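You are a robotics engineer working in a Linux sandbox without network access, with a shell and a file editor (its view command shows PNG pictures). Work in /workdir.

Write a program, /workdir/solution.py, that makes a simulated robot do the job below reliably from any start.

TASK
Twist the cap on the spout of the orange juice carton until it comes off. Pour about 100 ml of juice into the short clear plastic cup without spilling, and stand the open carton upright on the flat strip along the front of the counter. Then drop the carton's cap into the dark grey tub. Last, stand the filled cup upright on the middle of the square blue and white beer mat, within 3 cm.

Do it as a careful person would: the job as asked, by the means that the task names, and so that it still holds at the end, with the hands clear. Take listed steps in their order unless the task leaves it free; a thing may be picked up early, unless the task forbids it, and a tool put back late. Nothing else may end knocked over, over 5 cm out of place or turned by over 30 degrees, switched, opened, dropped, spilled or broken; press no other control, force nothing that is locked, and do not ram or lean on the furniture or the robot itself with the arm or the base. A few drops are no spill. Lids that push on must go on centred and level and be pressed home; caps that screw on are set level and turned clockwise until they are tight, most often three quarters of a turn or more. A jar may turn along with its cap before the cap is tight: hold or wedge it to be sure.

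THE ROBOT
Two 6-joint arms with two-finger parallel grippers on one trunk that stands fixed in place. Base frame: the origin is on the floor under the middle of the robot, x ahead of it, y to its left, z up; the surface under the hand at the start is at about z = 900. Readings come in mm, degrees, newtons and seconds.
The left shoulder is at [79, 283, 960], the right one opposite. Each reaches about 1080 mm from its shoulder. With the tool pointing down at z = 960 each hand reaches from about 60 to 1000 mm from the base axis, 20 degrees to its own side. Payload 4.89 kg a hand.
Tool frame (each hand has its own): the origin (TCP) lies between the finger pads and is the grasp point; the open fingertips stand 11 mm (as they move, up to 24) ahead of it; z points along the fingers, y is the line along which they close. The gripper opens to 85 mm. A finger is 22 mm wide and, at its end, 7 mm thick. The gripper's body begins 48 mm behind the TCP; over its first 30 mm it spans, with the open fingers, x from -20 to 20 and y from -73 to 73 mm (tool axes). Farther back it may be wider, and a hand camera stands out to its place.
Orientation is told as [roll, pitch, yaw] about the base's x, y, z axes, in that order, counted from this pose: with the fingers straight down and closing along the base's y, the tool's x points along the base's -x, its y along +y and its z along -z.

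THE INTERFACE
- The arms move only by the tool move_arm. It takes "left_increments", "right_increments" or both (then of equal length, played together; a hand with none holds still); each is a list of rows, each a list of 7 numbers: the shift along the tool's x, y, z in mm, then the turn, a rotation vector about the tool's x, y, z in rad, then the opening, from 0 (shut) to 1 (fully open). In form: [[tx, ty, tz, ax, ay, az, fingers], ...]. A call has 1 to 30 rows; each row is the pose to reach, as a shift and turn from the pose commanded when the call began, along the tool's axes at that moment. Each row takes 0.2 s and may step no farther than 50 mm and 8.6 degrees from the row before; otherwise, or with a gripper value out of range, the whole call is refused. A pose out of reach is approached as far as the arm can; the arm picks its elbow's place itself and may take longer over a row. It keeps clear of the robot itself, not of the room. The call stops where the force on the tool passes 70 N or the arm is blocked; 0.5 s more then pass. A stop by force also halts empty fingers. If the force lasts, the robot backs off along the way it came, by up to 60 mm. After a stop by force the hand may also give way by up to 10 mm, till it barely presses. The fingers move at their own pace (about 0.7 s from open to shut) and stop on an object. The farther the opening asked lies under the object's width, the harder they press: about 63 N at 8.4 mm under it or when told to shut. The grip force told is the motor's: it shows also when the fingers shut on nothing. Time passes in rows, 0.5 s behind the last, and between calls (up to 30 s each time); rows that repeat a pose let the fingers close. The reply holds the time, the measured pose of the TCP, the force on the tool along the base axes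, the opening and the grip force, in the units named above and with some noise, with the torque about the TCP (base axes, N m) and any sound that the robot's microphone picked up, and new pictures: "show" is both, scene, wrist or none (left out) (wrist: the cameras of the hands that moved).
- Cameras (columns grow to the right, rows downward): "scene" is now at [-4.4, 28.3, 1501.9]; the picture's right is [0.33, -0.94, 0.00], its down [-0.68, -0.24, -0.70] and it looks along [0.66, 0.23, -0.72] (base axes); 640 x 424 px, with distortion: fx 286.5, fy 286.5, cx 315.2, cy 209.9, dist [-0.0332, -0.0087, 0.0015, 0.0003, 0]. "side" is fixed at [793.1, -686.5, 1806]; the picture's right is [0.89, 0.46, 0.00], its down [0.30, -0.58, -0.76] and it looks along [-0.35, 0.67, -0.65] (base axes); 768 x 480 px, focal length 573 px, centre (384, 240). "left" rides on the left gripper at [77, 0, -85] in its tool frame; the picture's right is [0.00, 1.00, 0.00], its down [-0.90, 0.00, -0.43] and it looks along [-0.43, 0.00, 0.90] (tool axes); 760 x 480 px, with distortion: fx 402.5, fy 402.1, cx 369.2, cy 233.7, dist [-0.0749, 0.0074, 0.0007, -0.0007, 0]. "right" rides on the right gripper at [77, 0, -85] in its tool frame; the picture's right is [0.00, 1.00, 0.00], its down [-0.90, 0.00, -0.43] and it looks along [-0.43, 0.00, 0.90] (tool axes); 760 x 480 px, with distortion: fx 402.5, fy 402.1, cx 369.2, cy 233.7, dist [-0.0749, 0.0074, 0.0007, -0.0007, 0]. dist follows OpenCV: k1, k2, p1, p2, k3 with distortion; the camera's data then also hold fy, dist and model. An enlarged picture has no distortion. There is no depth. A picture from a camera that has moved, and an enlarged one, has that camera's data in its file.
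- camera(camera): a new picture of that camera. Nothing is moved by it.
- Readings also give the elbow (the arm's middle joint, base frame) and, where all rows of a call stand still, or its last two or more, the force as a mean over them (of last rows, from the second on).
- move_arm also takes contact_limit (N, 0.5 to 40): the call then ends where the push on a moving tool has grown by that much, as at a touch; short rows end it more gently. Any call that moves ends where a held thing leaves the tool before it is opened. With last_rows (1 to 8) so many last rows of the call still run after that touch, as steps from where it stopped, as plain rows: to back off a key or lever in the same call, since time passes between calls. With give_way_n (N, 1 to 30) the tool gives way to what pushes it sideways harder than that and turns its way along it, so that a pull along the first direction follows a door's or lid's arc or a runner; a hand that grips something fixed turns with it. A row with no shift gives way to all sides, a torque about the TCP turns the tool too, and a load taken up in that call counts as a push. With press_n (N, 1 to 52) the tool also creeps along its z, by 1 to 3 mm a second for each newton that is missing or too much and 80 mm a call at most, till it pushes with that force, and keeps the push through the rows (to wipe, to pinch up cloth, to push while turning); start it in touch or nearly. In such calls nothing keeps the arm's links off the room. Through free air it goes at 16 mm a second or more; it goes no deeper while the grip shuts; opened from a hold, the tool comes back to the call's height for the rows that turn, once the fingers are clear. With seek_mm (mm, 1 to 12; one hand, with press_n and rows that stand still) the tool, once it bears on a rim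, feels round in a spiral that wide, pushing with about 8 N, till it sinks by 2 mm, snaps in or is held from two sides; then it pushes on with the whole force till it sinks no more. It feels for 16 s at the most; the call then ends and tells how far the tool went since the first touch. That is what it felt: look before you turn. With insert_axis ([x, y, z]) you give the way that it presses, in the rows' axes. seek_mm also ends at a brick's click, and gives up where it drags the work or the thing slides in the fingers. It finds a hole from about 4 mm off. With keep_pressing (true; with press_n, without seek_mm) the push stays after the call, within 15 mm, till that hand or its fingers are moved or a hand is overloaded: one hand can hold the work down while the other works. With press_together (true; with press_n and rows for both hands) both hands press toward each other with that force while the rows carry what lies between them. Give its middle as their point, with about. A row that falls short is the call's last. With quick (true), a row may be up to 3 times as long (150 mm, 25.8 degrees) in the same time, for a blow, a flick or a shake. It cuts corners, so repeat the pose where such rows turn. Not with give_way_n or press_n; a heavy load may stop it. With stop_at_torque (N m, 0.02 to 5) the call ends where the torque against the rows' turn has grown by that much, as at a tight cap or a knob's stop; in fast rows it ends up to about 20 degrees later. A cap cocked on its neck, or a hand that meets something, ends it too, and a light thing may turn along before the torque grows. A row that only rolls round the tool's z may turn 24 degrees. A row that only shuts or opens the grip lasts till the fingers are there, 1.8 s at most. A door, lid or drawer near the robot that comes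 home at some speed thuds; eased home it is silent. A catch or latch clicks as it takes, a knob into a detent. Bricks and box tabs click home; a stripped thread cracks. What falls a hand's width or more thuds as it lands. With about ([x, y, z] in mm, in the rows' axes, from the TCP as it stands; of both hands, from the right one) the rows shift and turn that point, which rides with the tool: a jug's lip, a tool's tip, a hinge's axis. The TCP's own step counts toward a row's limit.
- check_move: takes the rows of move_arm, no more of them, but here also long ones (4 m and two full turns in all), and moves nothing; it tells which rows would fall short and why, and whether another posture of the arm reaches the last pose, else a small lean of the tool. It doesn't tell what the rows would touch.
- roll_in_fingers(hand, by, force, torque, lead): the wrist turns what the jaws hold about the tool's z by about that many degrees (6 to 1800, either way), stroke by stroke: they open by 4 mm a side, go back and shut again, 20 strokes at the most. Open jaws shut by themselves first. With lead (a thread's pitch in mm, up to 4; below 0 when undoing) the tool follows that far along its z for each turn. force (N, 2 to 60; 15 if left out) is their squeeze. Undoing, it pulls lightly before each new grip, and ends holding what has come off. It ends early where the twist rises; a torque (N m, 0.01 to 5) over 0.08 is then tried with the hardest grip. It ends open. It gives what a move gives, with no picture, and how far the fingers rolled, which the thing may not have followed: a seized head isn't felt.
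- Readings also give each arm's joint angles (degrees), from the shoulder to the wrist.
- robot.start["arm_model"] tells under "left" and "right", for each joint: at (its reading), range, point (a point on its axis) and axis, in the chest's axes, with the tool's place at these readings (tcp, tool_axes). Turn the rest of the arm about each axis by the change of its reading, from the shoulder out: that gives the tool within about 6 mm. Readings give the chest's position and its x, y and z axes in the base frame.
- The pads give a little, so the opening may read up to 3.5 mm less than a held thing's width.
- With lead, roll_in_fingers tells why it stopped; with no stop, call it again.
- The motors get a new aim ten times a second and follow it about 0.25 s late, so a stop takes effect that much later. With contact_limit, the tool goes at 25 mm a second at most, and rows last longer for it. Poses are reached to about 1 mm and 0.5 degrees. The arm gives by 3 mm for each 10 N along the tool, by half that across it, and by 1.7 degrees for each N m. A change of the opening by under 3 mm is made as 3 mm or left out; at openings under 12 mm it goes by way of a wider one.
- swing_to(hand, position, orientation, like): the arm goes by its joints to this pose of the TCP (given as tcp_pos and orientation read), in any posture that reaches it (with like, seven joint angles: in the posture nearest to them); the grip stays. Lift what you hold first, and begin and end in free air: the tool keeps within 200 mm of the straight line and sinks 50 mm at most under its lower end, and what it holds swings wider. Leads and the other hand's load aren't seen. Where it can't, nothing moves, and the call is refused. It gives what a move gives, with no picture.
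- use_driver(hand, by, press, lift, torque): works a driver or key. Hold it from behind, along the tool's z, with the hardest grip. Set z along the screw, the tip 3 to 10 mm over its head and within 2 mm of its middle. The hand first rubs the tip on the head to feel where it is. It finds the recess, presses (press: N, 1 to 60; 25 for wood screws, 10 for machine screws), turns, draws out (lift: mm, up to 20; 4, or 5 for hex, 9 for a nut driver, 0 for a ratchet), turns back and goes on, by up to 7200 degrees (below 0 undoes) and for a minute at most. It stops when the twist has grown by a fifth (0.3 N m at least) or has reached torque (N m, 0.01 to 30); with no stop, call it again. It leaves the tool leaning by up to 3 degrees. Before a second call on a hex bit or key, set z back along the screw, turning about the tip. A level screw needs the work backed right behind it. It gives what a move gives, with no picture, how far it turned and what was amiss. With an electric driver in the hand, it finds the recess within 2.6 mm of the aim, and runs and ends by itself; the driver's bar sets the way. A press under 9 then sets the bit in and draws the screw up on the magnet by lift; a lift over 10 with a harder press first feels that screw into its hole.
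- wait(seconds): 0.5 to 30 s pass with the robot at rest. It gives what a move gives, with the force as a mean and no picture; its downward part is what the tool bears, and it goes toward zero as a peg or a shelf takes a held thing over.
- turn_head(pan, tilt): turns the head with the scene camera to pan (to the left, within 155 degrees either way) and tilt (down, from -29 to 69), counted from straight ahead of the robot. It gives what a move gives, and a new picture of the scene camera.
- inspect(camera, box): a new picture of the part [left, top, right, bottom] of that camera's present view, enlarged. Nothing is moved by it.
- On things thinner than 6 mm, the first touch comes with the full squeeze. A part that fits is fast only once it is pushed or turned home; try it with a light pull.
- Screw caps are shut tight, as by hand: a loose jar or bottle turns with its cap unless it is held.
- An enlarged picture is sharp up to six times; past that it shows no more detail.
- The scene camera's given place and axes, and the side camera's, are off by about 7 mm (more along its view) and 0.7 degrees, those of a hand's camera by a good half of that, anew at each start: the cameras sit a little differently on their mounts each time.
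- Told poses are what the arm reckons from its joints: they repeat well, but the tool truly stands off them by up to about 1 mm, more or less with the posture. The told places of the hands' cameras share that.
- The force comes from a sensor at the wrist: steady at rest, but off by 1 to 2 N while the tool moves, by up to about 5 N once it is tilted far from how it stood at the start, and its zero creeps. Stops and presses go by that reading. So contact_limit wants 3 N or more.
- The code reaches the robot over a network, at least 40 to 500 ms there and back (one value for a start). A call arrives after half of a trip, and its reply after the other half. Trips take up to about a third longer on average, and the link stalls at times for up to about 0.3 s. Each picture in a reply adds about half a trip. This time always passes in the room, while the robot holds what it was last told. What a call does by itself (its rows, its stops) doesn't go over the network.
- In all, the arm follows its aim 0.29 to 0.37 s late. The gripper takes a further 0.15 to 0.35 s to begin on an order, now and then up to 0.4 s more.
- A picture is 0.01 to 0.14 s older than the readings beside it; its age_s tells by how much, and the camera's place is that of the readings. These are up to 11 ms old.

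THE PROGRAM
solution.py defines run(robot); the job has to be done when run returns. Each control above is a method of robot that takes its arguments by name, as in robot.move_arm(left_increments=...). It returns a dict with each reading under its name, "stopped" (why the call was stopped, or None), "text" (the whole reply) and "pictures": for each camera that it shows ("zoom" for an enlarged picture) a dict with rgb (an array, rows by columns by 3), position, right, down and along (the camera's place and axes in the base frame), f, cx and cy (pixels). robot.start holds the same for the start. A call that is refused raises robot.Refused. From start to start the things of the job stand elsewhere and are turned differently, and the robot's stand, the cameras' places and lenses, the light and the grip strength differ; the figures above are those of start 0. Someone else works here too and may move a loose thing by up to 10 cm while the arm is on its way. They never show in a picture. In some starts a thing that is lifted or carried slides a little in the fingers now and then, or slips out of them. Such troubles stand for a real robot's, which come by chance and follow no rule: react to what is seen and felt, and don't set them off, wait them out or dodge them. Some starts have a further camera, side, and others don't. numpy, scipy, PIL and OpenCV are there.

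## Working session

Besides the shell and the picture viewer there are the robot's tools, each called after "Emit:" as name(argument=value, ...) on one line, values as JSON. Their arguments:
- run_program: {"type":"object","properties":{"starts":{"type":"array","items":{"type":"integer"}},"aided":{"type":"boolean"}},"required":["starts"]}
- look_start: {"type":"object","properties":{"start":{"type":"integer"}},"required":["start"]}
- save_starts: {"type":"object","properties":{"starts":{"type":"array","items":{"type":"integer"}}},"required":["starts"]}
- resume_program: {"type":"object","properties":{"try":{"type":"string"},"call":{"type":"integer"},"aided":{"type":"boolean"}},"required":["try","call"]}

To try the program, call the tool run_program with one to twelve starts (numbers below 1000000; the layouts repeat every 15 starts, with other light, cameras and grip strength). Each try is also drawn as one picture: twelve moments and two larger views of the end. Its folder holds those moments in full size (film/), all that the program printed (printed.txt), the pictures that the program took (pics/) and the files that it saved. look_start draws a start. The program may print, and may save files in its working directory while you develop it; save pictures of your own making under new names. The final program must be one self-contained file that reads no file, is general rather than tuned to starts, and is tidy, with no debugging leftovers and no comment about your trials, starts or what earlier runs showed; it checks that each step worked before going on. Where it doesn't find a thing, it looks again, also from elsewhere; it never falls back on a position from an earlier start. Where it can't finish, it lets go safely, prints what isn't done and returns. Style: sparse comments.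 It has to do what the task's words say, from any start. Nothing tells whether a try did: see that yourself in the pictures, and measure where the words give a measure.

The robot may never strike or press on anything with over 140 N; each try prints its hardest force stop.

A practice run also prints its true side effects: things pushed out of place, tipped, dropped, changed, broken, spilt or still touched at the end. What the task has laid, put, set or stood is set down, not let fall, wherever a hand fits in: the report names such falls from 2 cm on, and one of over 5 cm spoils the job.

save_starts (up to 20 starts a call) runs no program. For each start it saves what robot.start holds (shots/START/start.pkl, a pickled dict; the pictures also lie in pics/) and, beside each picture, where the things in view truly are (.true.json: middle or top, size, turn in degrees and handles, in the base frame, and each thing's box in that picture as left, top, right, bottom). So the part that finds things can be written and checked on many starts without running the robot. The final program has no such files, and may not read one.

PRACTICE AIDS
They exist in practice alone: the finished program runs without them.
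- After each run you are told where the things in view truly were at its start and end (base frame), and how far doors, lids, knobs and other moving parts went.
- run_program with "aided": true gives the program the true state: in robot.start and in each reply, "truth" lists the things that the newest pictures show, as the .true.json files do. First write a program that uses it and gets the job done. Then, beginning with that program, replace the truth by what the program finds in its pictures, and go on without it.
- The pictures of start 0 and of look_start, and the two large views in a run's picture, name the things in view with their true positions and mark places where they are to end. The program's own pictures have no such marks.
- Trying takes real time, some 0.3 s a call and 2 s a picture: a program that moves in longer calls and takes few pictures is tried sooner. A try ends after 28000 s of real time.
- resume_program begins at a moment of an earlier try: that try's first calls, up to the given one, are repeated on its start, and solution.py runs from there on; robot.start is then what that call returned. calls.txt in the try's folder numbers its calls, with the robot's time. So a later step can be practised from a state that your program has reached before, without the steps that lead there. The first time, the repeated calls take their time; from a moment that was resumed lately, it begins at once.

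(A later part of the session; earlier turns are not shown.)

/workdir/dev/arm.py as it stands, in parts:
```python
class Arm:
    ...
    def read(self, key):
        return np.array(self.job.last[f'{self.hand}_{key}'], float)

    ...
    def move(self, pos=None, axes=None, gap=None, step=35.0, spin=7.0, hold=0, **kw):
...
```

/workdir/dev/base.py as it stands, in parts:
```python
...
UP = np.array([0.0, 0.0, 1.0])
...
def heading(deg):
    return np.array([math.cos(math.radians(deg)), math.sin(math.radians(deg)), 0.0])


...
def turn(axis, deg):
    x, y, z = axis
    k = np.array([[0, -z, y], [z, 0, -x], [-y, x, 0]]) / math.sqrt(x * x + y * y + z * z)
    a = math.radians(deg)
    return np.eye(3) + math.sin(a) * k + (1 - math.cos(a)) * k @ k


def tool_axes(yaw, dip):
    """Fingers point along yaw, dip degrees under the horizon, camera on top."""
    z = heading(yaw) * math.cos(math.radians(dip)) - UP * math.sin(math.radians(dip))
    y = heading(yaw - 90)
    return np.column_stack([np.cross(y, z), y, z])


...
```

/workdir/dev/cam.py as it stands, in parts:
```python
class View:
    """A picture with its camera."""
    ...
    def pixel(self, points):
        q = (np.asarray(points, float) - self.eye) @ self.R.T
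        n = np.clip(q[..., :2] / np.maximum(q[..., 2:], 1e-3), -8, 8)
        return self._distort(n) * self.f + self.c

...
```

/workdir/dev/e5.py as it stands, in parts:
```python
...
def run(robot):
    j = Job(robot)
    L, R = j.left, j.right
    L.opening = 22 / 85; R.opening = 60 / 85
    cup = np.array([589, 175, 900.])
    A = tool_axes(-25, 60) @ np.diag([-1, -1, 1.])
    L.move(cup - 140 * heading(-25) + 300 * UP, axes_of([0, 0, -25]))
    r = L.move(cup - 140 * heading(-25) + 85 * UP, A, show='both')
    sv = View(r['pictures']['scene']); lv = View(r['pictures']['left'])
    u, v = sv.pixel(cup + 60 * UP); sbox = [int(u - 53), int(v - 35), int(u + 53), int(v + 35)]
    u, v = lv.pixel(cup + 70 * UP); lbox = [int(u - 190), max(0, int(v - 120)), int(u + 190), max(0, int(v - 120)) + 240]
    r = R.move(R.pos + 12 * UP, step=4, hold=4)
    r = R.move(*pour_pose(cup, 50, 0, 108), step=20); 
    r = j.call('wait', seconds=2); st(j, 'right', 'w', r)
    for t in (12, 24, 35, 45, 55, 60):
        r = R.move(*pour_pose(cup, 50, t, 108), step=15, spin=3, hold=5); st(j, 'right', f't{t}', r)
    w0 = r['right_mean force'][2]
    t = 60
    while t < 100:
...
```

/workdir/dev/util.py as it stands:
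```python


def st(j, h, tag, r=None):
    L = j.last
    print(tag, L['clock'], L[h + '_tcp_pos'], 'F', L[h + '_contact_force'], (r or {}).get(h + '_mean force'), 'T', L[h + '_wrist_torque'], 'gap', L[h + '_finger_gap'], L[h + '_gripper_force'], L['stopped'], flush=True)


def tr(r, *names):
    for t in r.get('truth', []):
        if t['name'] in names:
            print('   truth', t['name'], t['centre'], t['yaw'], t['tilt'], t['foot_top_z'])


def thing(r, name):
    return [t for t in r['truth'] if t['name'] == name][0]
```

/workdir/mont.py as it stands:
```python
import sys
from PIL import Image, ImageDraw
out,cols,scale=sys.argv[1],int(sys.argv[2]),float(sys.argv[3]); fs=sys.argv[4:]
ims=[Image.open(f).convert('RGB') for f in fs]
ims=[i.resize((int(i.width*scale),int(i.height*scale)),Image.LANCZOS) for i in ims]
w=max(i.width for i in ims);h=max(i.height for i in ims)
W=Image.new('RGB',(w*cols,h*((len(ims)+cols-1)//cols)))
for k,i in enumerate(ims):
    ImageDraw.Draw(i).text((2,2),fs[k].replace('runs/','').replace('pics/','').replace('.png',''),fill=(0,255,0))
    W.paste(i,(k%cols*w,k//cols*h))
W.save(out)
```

View /tmp/m.png

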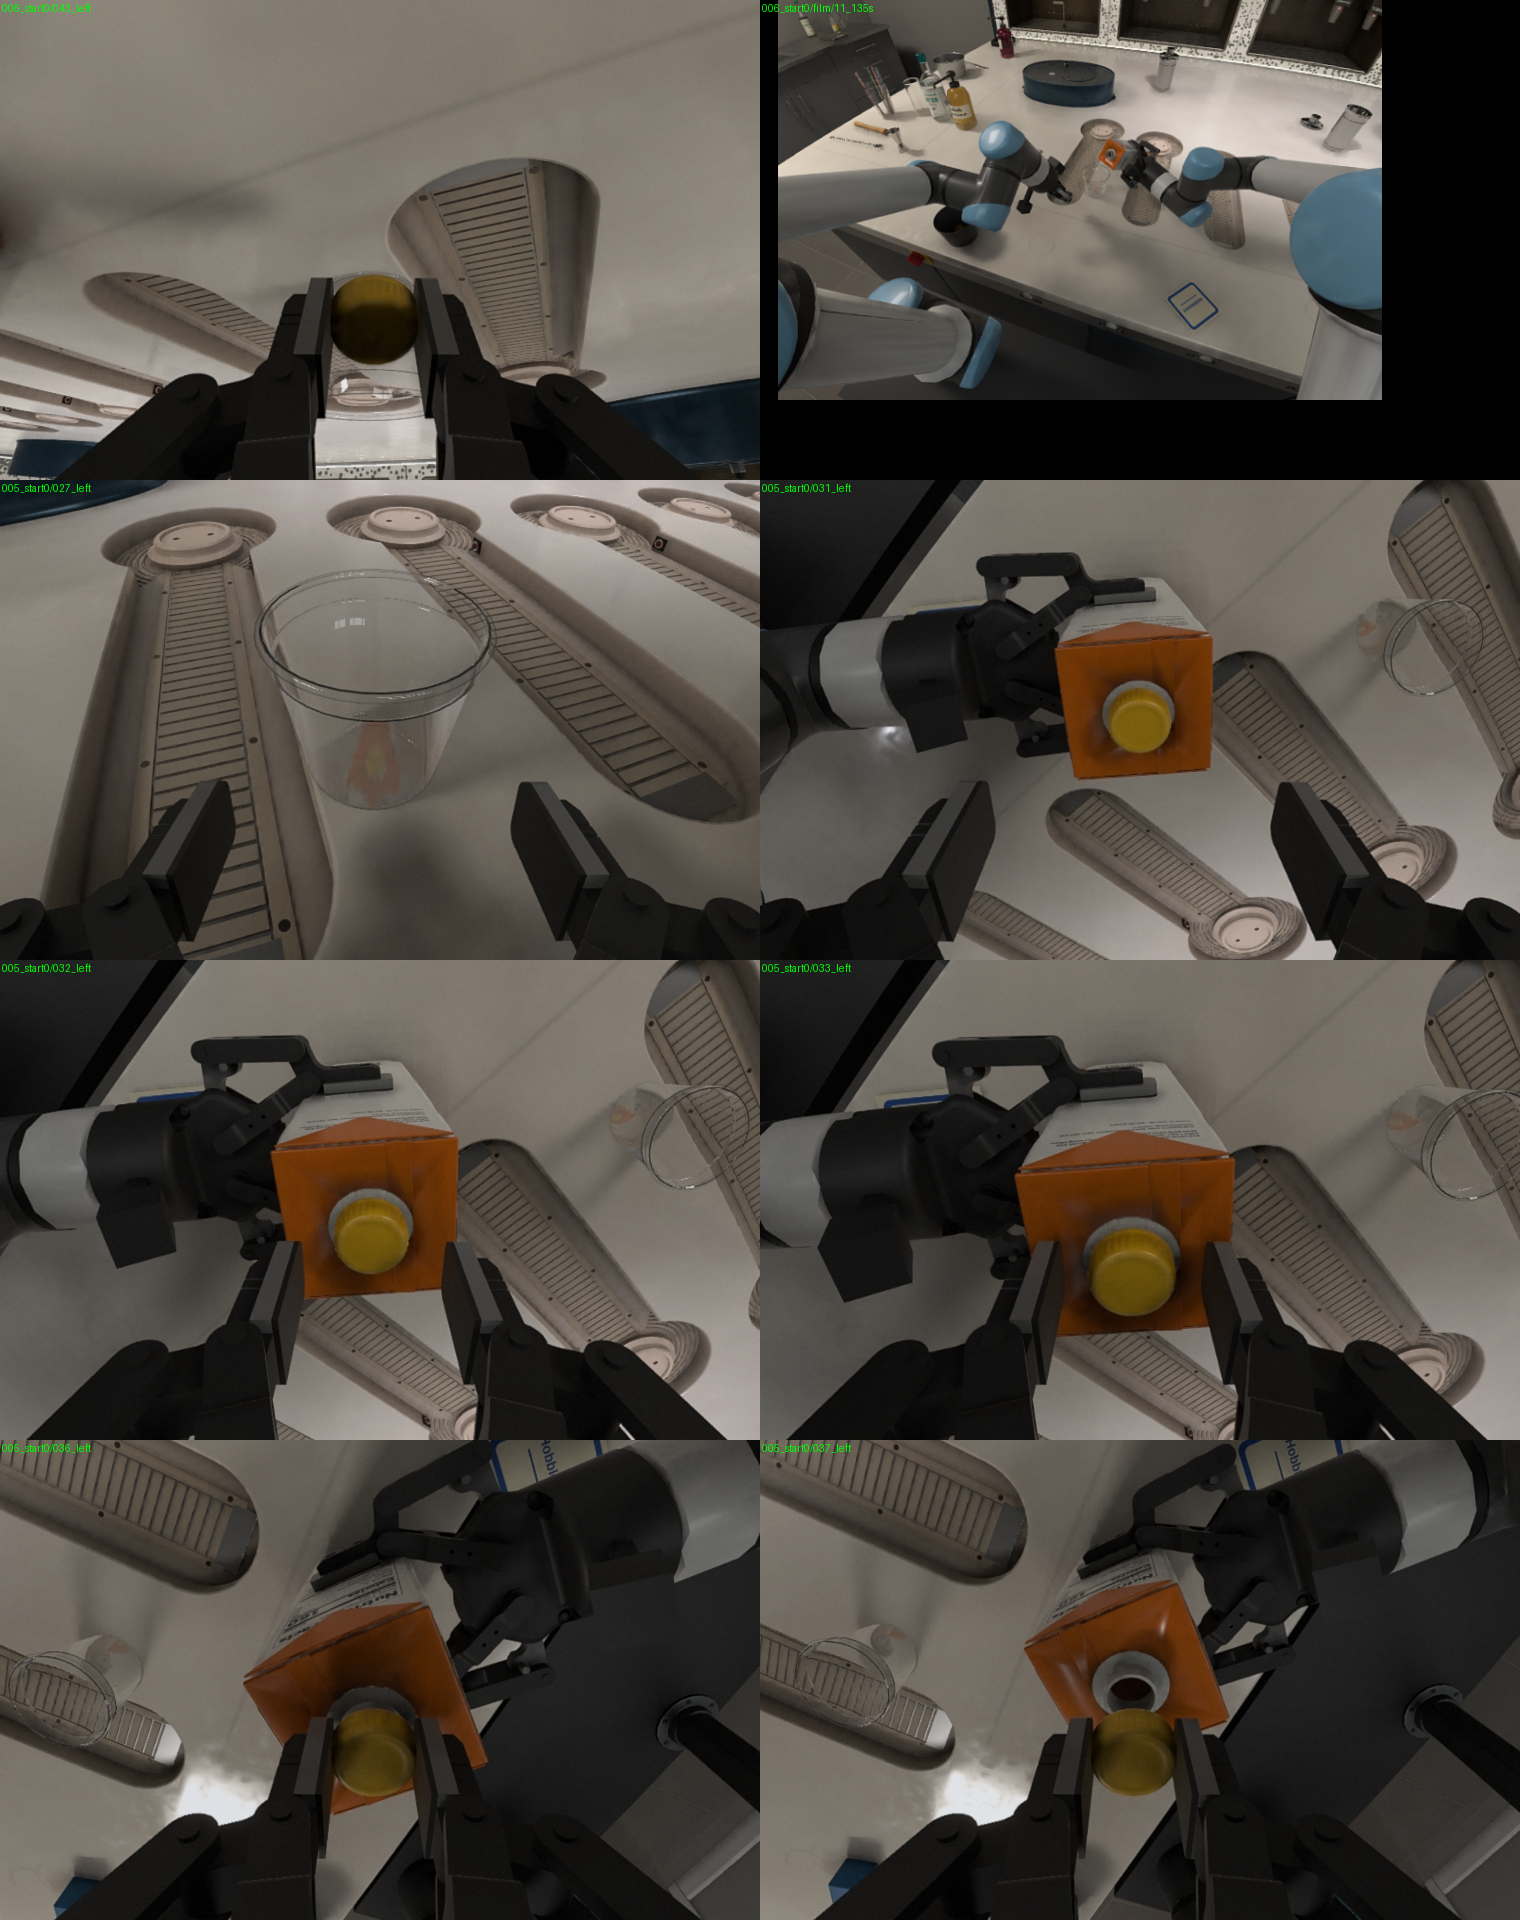

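```bash
cd /workdir; python3 - <<'E'
s=open('dev/e5.py').read()
s=s.replace("A = tool_axes(-25, 60) @ np.diag([-1, -1, 1.])","A = tool_axes(10, 35) @ turn([0, 0, 1], 90)")
s=s.replace("r = L.move(cup - 140 * heading(-25) + 85 * UP, A, show='both')","L.move([490, 200, 1150], A); r = L.move([490, 200, 990], A, show='both'); print(r['left_joint angles'], r['stopped'])")
s=s.replace("lbox = [int(u - 190), max(0, int(v - 120)), int(u + 190), max(0, int(v - 120)) + 240]","u = int(np.clip(u, 190, 570)); v = int(np.clip(v, 120, 360)); lbox = [u - 190, v - 120, u + 190, v + 120]")
open('dev/e5.py','w').write(s)
E
cat dev/base.py dev/cam.py dev/arm.py dev/util.py dev/e5.py > solution.py
```

```text
(no output)
```

Emit:
resume_program(try="runs/005_start0", call=27, aided=true)

```text
start 0: the program ran to its end; ended at 217 s after 60 calls; force stops 0; side effects: juice is still touched; juice/cap is still touched; picture: runs/007_start0/film.png
truly, at the start (base frame, mm): juice carton middle [463.0, 150.0, 1016.0], turned -69.0 degrees; plastic cup middle [944.0, 248.0, 933.0], turned -90.0 degrees; counter front strip top [360.0, -300.0, 900.0], turned -90.0 degrees; lid middle [463.0, 150.0, 1131.0], turned -69.0 degrees; scrap tub middle [303.0, 469.0, 938.0], turned 64.0 degrees; beer mat middle [310.0, -140.0, 901.0], turned 140.0 degrees; crown cap middle [315.0, 453.0, 907.0], turned 64.0 degrees; small block middle [560.0, 528.0, 922.0], turned -76.0 degrees; crown cap middle [312.0, 487.0, 907.0], turned 64.0 degrees; crown cap middle [283.0, 467.0, 907.0], turned 64.0 degrees
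truly, at the end (base frame, mm): juice carton middle [674.0, 103.0, 1022.0], turned -40.0 degrees; plastic cup middle [589.0, 175.0, 938.0], turned -98.0 degrees; counter front strip top [360.0, -300.0, 900.0], turned -90.0 degrees; lid middle [501.0, 202.0, 982.0], turned -80.0 degrees; scrap tub middle [303.0, 469.0, 938.0], turned 64.0 degrees; beer mat middle [310.0, -140.0, 901.0], turned 140.0 degrees; second cup carrier middle [918.0, 14.0, 886.0], slid to 0.0 (shut 0.0, open 368.0); first lane key middle [254.0, 262.0, 775.0], slid to -0.0 (shut 0.0, open 5.0); small block middle [560.0, 528.0, 922.0], turned -76.0 degrees; first cup carrier middle [945.0, 248.0, 886.0], slid to 0.0 (shut 0.0, open 395.0); crown cap middle [312.0, 487.0, 907.0], turned 64.0 degrees; second lane key middle [254.0, 21.0, 775.0], slid to -0.0 (shut 0.0, open 5.0)
truly, parts that move: second lane key slides from 0 (shut) to 5 (open) mm: -0 at the start, -0 to -0 on the way, -0 at the end; third lane key slides from 0 (shut) to 5 (open) mm: -0 at the start, -0 to -0 on the way, -0 at the end; first lane key slides from 0 (shut) to 5 (open) mm: -0 at the start, -0 to -0 on the way, -0 at the end; second cup carrier slides from 0 (shut) to 368 (open) mm: 0 at the start, 0 to 0 on the way, 0 at the end; first cup carrier slides from 0 (shut) to 395 (open) mm: 0 at the start, 0 to 0 on the way, 0 at the end; third cup carrier slides from 0 (shut) to 318 (open) mm: 0 at the start, 0 to 0 on the way, 0 at the end
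82] T [0.47, 0.0, -0.71] gap 66.8 37.3 None
t35 204.1 [652.3, 122.1, 1032.8] F [-3.8, 2.3, -7.6] [-4.0, 2.24, -7.74] T [0.38, 0.0, -0.66] gap 66.8 37.6 None
t24 206.8 [660.6, 114.7, 1037.8] F [-4.0, 3.0, -7.5] [-4.0, 2.81, -7.63] T [0.32, -0.01, -0.74] gap 66.8 37.2 None
t12 209.9 [668.2, 108.9, 1039.3] F [-3.7, 2.9, -7.2] [-3.85, 2.79, -7.51] T [0.26, -0.03, -0.71] gap 66.8 36.9 None
t0 212.8 [674.2, 103.8, 1035.3] F [-4.3, 2.2, -7.7] [-4.15, 2.27, -7.4] T [0.25, -0.13, -0.7] gap 66.8 38.2 None
w 215.8 [674.2, 103.7, 1035.2] F [-4.3, 2.5, -7.4] [-4.14, 2.33, -7.38] T [0.22, -0.1, -0.73] gap 66.8 37.1 None
[{'name': 'juice carton', 'centre': [674.0, 103.0, 1022.0], 'size': [69.0, 69.0, 233.0], 'yaw': -40.0, 'tilt': 1, 'foot_top_z': [905.0, 1139.0]}, {'name': 'plastic cup', 'centre': [589.0, 175.0, 938.0], 'size': [82.0, 80.0, 75.0], 'yaw': -98.0, 'tilt': 0, 'foot_top_z': [900.0, 975.0]}, {'name': 'counter front strip', 'top': [360.0, -300.0, 900.0], 'size': [1900.0, 240.0], 'yaw': -90.0}, {'name': 'lid', 'centre': [501.0, 202.0, 982.0], 'size': [27.0, 27.0, 11.0], 'yaw': -80.0, 'tilt': 55, 'foot_top_z': [968.0, 997.0]}, {'name': 'scrap tub', 'centre': [303.0, 469.0, 938.0], 'size': [104.0, 101.0, 75.0], 'yaw': 64.0, 'tilt': 0, 'foot_top_z': [900.0, 975.0]}, {'name': 'beer mat', 'centre': [310.0, -140.0, 901.0], 'size': [94.0, 94.0, 2.0], 'yaw': 140.0, 'tilt': 0, 'foot_top_z': [900.0, 902.0]}, {'name': 'second cup carrier', 'centre': [918.0, 14.0, 886.0], 'moves': 'slides', 'axis': [-1.0, 0.02, 0.0], 'now': 0.0, 'shut_open': [0.0, 368.0]}, {'name': 'first lane key', 'centre': [254.0, 262.0, 775.0], 'handles': [[248.0, 262.0, 775.0]], 'moves': 'slides', 'axis': [1.0, 0.0, 0.0], 'now': -0.0, 'shut_open': [0.0, 5.0]}, {'name': 'small block', 'centre': [560.0, 528.0, 922.0],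 'size': [45.0, 45.0, 45.0], 'yaw': -76.0, 'tilt': 0, 'foot_top_z': [900.0, 945.0]}, {'name': 'first cup carrier', 'centre': [945.0, 248.0, 886.0], 'moves': 'slides', 'axis': [-1.0, 0.04, 0.0], 'now': 0.0, 'shut_open': [0.0, 395.0]}, {'name': 'crown cap', 'centre': [312.0, 487.0, 907.0], 'size': [31.0, 31.0, 6.0], 'yaw': 64.0, 'tilt': 0, 'foot_top_z': [904.0, 910.0]}, {'name': 'second lane key', 'centre': [254.0, 21.0, 775.0], 'handles': [[248.0, 21.0, 775.0]], 'moves': 'slides', 'axis': [1.0, 0.0, 0.0], 'now': -0.0, 'shut_open': [0.0, 5.0]}, {'name': 'third cup carrier', 'centre': [868.0, -209.0, 886.0], 'moves': 'slides', 'axis': [-1.0, -0.02, 0.0], 'now': 0.0, 'shut_open': [0.0, 318.0]}]
```

```bash
cd /workdir; grep -v truth runs/007_start0/printed.txt | cut -c1-170; P=runs/007_start0/pics; python3 mont.py /tmp/m.png 3 0.8 $(ls $P/*_zoom.png | tail -12)
```

```text
[24.3, 5.8, 0.0, 141.7, 197.3, 117.3, 110.9] None
w 119.6 [673.8, 103.5, 1034.1] F [-4.0, 2.1, -9.1] [-3.92, 2.35, -9.17] T [0.22, -0.1, -0.66] gap 66.8 37.5 None
t12 122.6 [667.9, 109.4, 1038.8] F [-3.5, 2.4, -9.3] [-3.51, 2.32, -9.31] T [0.3, -0.08, -0.63] gap 66.8 37.9 None
t24 125.6 [660.6, 114.4, 1038.5] F [-3.6, 2.5, -9.0] [-3.41, 2.37, -9.24] T [0.32, 0.0, -0.64] gap 66.8 38.2 None
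t35 128.4 [653.0, 121.8, 1032.3] F [-3.7, 2.1, -9.0] [-3.47, 2.32, -8.99] T [0.35, 0.05, -0.64] gap 66.8 37.9 None
t45 131.2 [662.3, 113.1, 1022.9] F [-3.5, 2.5, -9.1] [-3.63, 2.44, -8.97] T [0.37, 0.08, -0.62] gap 66.8 38.1 None
t55 134.0 [670.9, 106.7, 1010.3] F [-4.0, 2.6, -9.2] [-3.91, 2.55, -8.99] T [0.41, 0.09, -0.7] gap 66.8 37.7 None
t60 136.4 [674.0, 103.4, 1002.3] F [-3.9, 2.8, -9.4] [-3.8, 2.65, -9.14] T [0.43, 0.08, -0.71] gap 66.8 38.0 None
t61.5 138.8 [674.4, 102.3, 999.9] F [-3.7, 2.7, -9.0] [-3.72, 2.67, -9.26] T [0.41, 0.12, -0.66] gap 66.8 38.0 None
t63.0 141.8 [676.1, 102.9, 997.3] F [-3.7, 2.8, -9.1] [-3.93, 2.49, -9.07] T [0.41, 0.1, -0.68] gap 66.8 37.9 None
t64.5 144.9 [676.5, 101.6, 995.2] F [-4.1, 2.7, -9.4] [-4.05, 2.58, -9.16] T [0.43, 0.08, -0.71] gap 66.8 37.9 None
t66.0 147.9 [677.3, 100.8, 992.6] F [-4.2, 2.6, -9.5] [-3.85, 2.51, -9.32] T [0.44, 0.06, -0.71] gap 66.8 37.3 None
t67.5 151.0 [677.5, 100.9, 993.5] F [-3.7, 2.7, -9.7] [-3.75, 2.39, -9.59] T [0.46, 0.03, -0.66] gap 66.8 38.2 None
t69.0 154.0 [678.7, 99.4, 995.7] F [-4.3, 2.3, -9.4] [-3.97, 2.63, -9.45] T [0.43, 0.07, -0.7] gap 66.8 38.8 None
t70.5 157.0 [679.8, 99.7, 997.4] F [-3.9, 3.0, -9.5] [-4.09, 2.68, -9.47] T [0.42, 0.06, -0.73] gap 66.8 38.2 None
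t72.0 160.0 [679.0, 99.3, 997.4] F [-4.2, 2.4, -9.4] [-3.89, 2.42, -9.48] T [0.43, 0.07, -0.71] gap 66.8 38.0 None
t73.5 162.9 [679.8, 98.0, 999.7] F [-4.0, 2.6, -9.7] [-3.75, 2.7, -9.62] T [0.45, 0.03, -0.71] gap 66.8 38.2 None
t75.0 165.9 [679.9, 98.9, 1000.8] F [-3.6, 2.3, -9.4] [-3.79, 2.46, -9.44] T [0.41, 0.04, -0.64] gap 66.8 37.8 None
t76.5 168.9 [680.7, 98.1, 1003.2] F [-4.1, 2.7, -9.6] [-3.91, 2.48, -9.55] T [0.42, 0.01, -0.72] gap 66.8 38.3 None
t78.0 172.0 [681.0, 97.9, 1004.7] F [-3.4, 2.5, -9.5] [-3.69, 2.86, -9.39] T [0.41, 0.01, -0.63] gap 66.8 37.8 None
t79.5 175.0 [681.4, 97.9, 1007.3] F [-4.0, 2.5, -9.6] [-4.03, 2.4, -9.65] T [0.41, 0.0, -0.69] gap 66.8 38.4 None
t81.0 178.0 [680.6, 97.7, 1008.5] F [-3.6, 2.7, -9.6] [-3.77, 2.77, -9.63] T [0.42, -0.02, -0.67] gap 66.8 37.8 None
t82.5 181.0 [681.7, 97.2, 1009.9] F [-3.8, 2.8, -9.1] [-3.73, 2.63, -9.13] T [0.35, 0.01, -0.69] gap 66.8 38.1 None
t84.0 184.0 [681.2, 97.8, 1012.1] F [-3.6, 2.4, -9.4] [-3.7, 2.47, -9.23] T [0.4, -0.04, -0.65] gap 66.8 38.2 None
t85.5 187.0 [681.3, 97.1, 1014.1] F [-3.7, 2.2, -9.2] [-3.64, 2.31, -9.3] T [0.4, -0.07, -0.64] gap 66.8 38.1 None
t87.0 190.0 [681.4, 98.0, 1015.7] F [-3.5, 2.6, -8.7] [-3.65, 2.45, -8.77] T [0.37, -0.08, -0.65] gap 66.8 38.1 None
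t88.5 193.1 [681.6, 98.1, 1017.7] F [-4.4, 2.2, -7.9] [-4.07, 2.31, -8.3] T [0.32, -0.05, -0.72] gap 66.8 38.3 None
t60 198.3 [673.9, 103.2, 1002.2] F [-3.9, 2.5, -7.5] [-3.82, 2.31, -7.62] T [0.41, 0.08, -0.69] gap 66.8 38.4 None
t45 201.3 [662.4, 113.1, 1022.6] F [-4.3, 2.2, -8.2] [-4.06, 2.47, -7.82] T [0.47, 0.0, -0.71] gap 66.8 37.3 None
t35 204.1 [652.3, 122.1, 1032.8] F [-3.8, 2.3, -7.6] [-4.0, 2.24, -7.74] T [0.38, 0.0, -0.66] gap 66.8 37.6 None
t24 206.8 [660.6, 114.7, 1037.8] F [-4.0, 3.0, -7.5] [-4.0, 2.81, -7.63] T [0.32, -0.01, -0.74] gap 66.8 37.2 None
t12 209.9 [668.2, 108.9, 1039.3] F [-3.7, 2.9, -7.2] [-3.85, 2.79, -7.51] T [0.26, -0.03, -0.71] gap 66.8 36.9 None
t0 212.8 [674.2, 103.8, 1035.3] F [-4.3, 2.2, -7.7] [-4.15, 2.27, -7.4] T [0.25, -0.13, -0.7] gap 66.8 38.2 None
w 215.8 [674.2, 103.7, 1035.2] F [-4.3, 2.5, -7.4] [-4.14, 2.33, -7.38] T [0.22, -0.1, -0.73] gap 66.8 37.1 None
[{'name': 'juice carton', 'centre': [674.0, 103.0, 1022.0], 'size': [69.0, 69.0, 233.0], 'yaw': -40.0, 'tilt': 1, 'foot_top_z': [905.0, 1139.0]}, {'name': 'plastic cup', 
```

View /tmp/m.png

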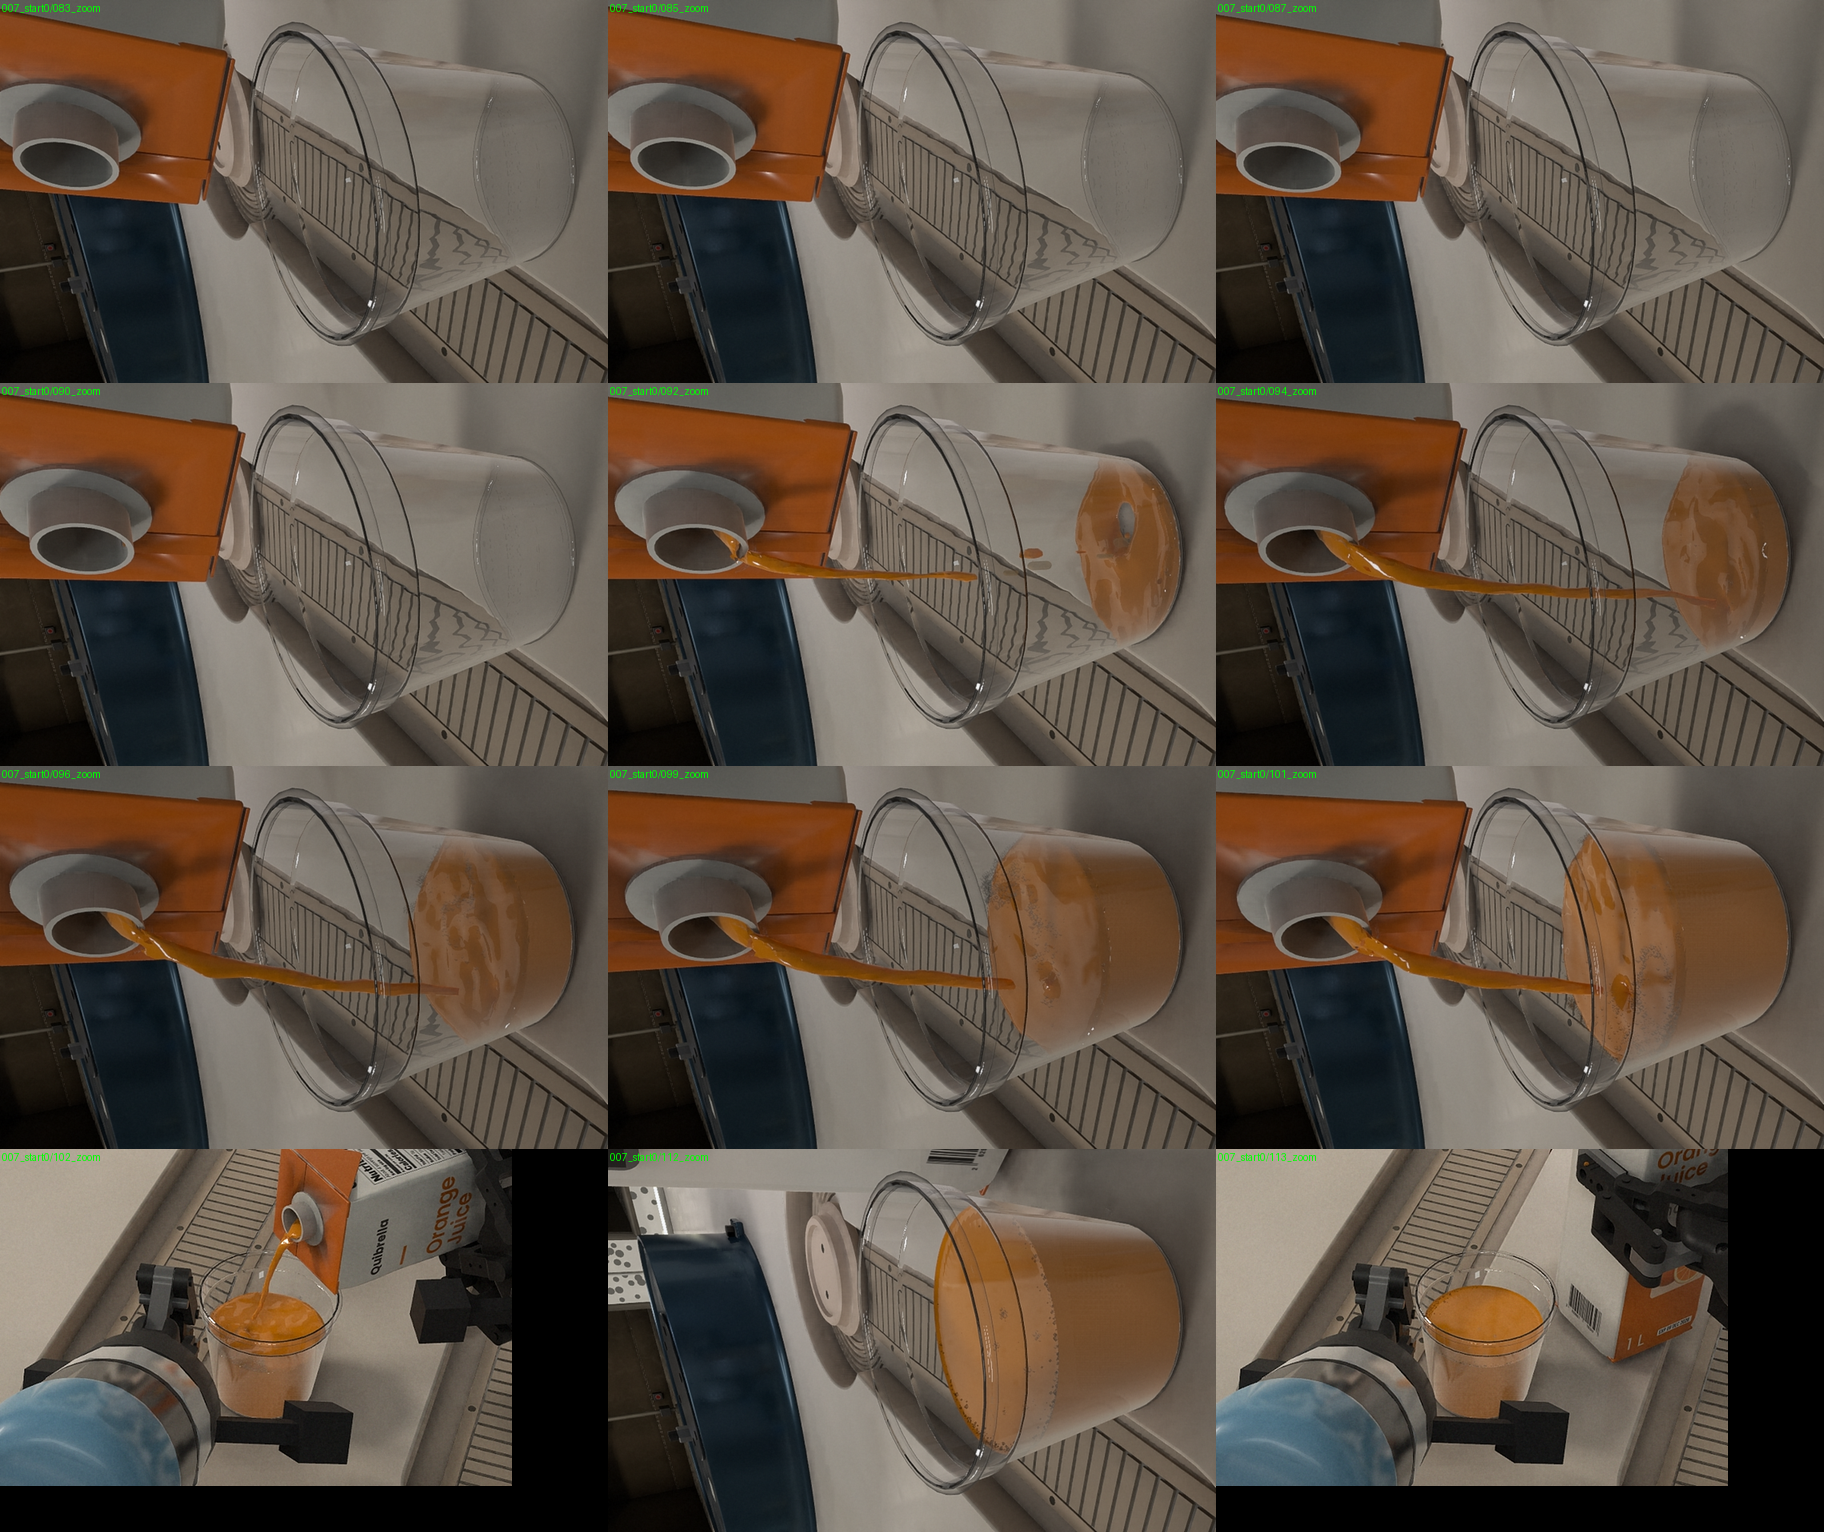

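```bash
cd /workdir; cat > dev/load.py <<'E'
import json, glob, pickle, os
from PIL import Image
def load(path):
    path=path.replace('.png','')
    d=json.load(open(path+'.json')); d['rgb']=np.array(Image.open(path+'.png').convert('RGB'))
    return View(d)
def truth(s):
    th={}
    for f in glob.glob(f'/workdir/shots/{s}/pics/*.true.json'):
        for t in json.load(open(f))['things']: th[t['name']]=t
    return th
def save(name,a): Image.fromarray(np.clip(a,0,255).astype(np.uint8)).save(name)
np.set_printoptions(precision=1,suppress=True,linewidth=200)
E
cat > /tmp/t.py <<'E'
for f in ('base','cam','load'): exec(open(f'/workdir/dev/{f}.py').read())
out=[]
for s in (0,2,8,13):
    v=load(f'shots/{s}/pics/000_scene')
    X,Y=np.meshgrid(np.arange(1300,100,-2.),np.arange(1000,-800,-2.),indexing='ij')
    uv=v.pixel(np.stack([X,Y,0*X+900],-1)).astype(np.float32)
    im=cv2.remap(v.rgb,uv,None,cv2.INTER_LINEAR)
    im[(X%100==0)&(Y%10==0)]=(0,255,0); im[(Y%100==0)&(X%10==0)]=(0,255,0); im[(Y==0)|(X==500)]=(255,0,0)
    out.append(im)
save('/tmp/m.png',np.vstack([np.hstack(out[:2]),np.hstack(out[2:])]))
E
python3 /tmp/t.py
```

```text
(no output)
```

View /tmp/m.png

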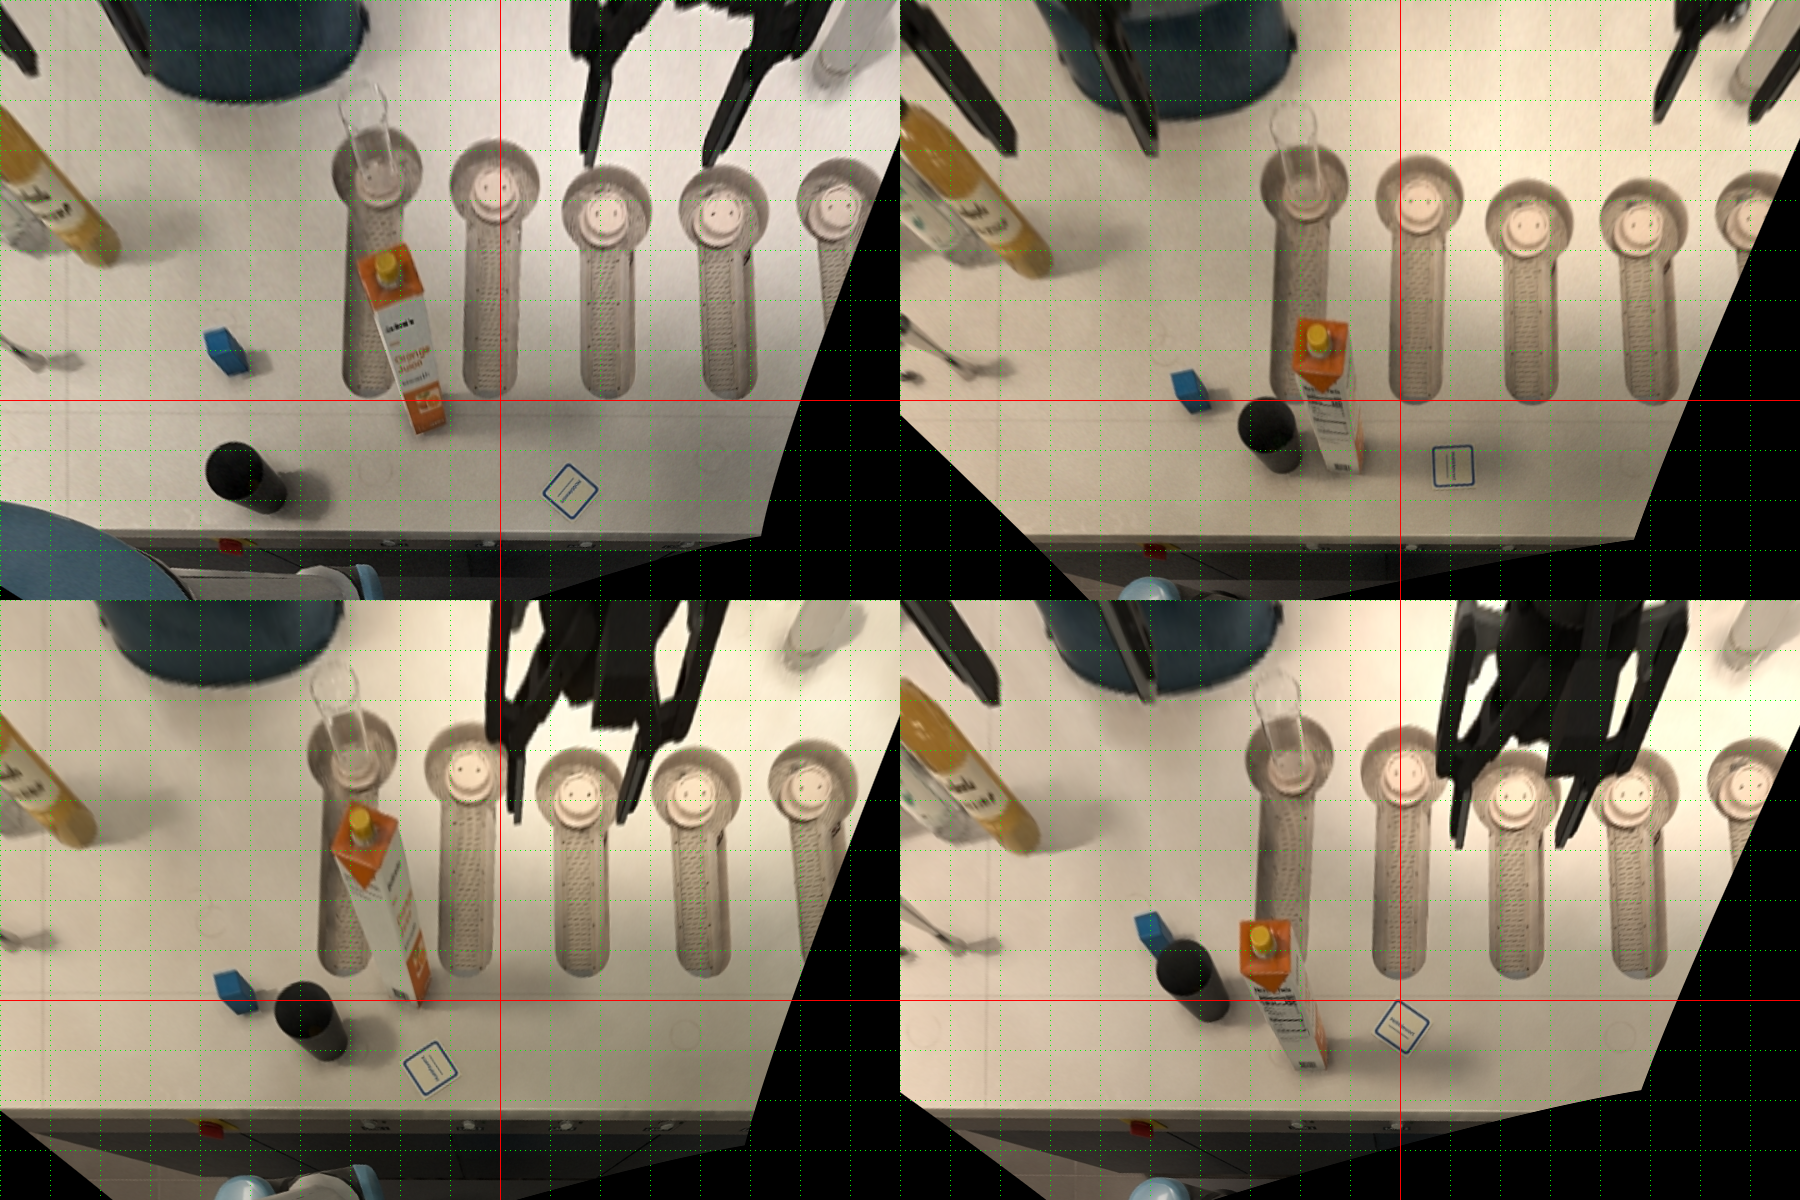

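Emit:
save_starts(starts=[20,21,22,23,24,25,26,27,28,29,30,31,32,33,34,35,36,37,38,39])

```text
shots/20: start.pkl, pics/000_scene.true.json, pics/000_right.true.json, pics/000_left.true.json, pics/000_side.true.json
shots/21: start.pkl, pics/000_scene.true.json, pics/000_right.true.json, pics/000_left.true.json, pics/000_side.true.json
shots/22: start.pkl, pics/000_scene.true.json, pics/000_right.true.json, pics/000_left.true.json, pics/000_side.true.json
shots/23: start.pkl, pics/000_scene.true.json, pics/000_right.true.json, pics/000_left.true.json, pics/000_side.true.json
shots/24: start.pkl, pics/000_scene.true.json, pics/000_right.true.json, pics/000_left.true.json, pics/000_side.true.json
shots/25: start.pkl, pics/000_scene.true.json, pics/000_right.true.json, pics/000_left.true.json, pics/000_side.true.json
shots/26: start.pkl, pics/000_scene.true.json, pics/000_right.true.json, pics/000_left.true.json, pics/000_side.true.json
shots/27: start.pkl, pics/000_scene.true.json, pics/000_right.true.json, pics/000_left.true.json, pics/000_side.true.json
shots/28: start.pkl, pics/000_scene.true.json, pics/000_right.true.json, pics/000_left.true.json, pics/000_side.true.json
shots/29: start.pkl, pics/000_scene.true.json, pics/000_right.true.json, pics/000_left.true.json, pics/000_side.true.json
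shots/30: start.pkl, pics/000_scene.true.json, pics/000_right.true.json, pics/000_left.true.json, pics/000_side.true.json
shots/31: start.pkl, pics/000_scene.true.json, pics/000_right.true.json, pics/000_left.true.json, pics/000_side.true.json
shots/32: start.pkl, pics/000_scene.true.json, pics/000_right.true.json, pics/000_left.true.json, pics/000_side.true.json
shots/33: start.pkl, pics/000_scene.true.json, pics/000_right.true.json, pics/000_left.true.json, pics/000_side.true.json
shots/34: start.pkl, pics/000_scene.true.json, pics/000_right.true.json, pics/000_left.true.json, pics/000_side.true.json
shots/35: start.pkl, pics/000_scene.true.json, pics/000_right.true.json, pics/000_left.true.json, pics/000_side.true.json
shots/36: start.pkl, pics/000_scene.true.json, pics/000_right.true.json, pics/000_left.true.json, pics/000_side.true.json
shots/37: start.pkl, pics/000_scene.true.json, pics/000_right.true.json, pics/000_left.true.json, pics/000_side.true.json
shots/38: start.pkl, pics/000_scene.true.json, pics/000_right.true.json, pics/000_left.true.json, pics/000_side.true.json
shots/39: start.pkl, pics/000_scene.true.json, pics/000_right.true.json, pics/000_left.true.json, pics/000_side.true.json
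```

Emit:
save_starts(starts=[40,41,42,43,44,45,46,47,48,49,50,51,52,53,54,55,56,57,58,59])

```text
shots/40: start.pkl, pics/000_scene.true.json, pics/000_right.true.json, pics/000_left.true.json, pics/000_side.true.json
shots/41: start.pkl, pics/000_scene.true.json, pics/000_right.true.json, pics/000_left.true.json, pics/000_side.true.json
shots/42: start.pkl, pics/000_scene.true.json, pics/000_right.true.json, pics/000_left.true.json, pics/000_side.true.json
shots/43: start.pkl, pics/000_scene.true.json, pics/000_right.true.json, pics/000_left.true.json, pics/000_side.true.json
shots/44: start.pkl, pics/000_scene.true.json, pics/000_right.true.json, pics/000_left.true.json, pics/000_side.true.json
shots/45: start.pkl, pics/000_scene.true.json, pics/000_right.true.json, pics/000_left.true.json, pics/000_side.true.json
shots/46: start.pkl, pics/000_scene.true.json, pics/000_right.true.json, pics/000_left.true.json, pics/000_side.true.json
shots/47: start.pkl, pics/000_scene.true.json, pics/000_right.true.json, pics/000_left.true.json, pics/000_side.true.json
shots/48: start.pkl, pics/000_scene.true.json, pics/000_right.true.json, pics/000_left.true.json, pics/000_side.true.json
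shots/49: start.pkl, pics/000_scene.true.json, pics/000_right.true.json, pics/000_left.true.json, pics/000_side.true.json
shots/50: start.pkl, pics/000_scene.true.json, pics/000_right.true.json, pics/000_left.true.json, pics/000_side.true.json
shots/51: start.pkl, pics/000_scene.true.json, pics/000_right.true.json, pics/000_left.true.json, pics/000_side.true.json
shots/52: start.pkl, pics/000_scene.true.json, pics/000_right.true.json, pics/000_left.true.json, pics/000_side.true.json
shots/53: start.pkl, pics/000_scene.true.json, pics/000_right.true.json, pics/000_left.true.json, pics/000_side.true.json
shots/54: start.pkl, pics/000_scene.true.json, pics/000_right.true.json, pics/000_left.true.json, pics/000_side.true.json
shots/55: start.pkl, pics/000_scene.true.json, pics/000_right.true.json, pics/000_left.true.json, pics/000_side.true.json
shots/56: start.pkl, pics/000_scene.true.json, pics/000_right.true.json, pics/000_left.true.json, pics/000_side.true.json
shots/57: start.pkl, pics/000_scene.true.json, pics/000_right.true.json, pics/000_left.true.json, pics/000_side.true.json
shots/58: start.pkl, pics/000_scene.true.json, pics/000_right.true.json, pics/000_left.true.json, pics/000_side.true.json
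shots/59: start.pkl, pics/000_scene.true.json, pics/000_right.true.json, pics/000_left.true.json, pics/000_side.true.json
```

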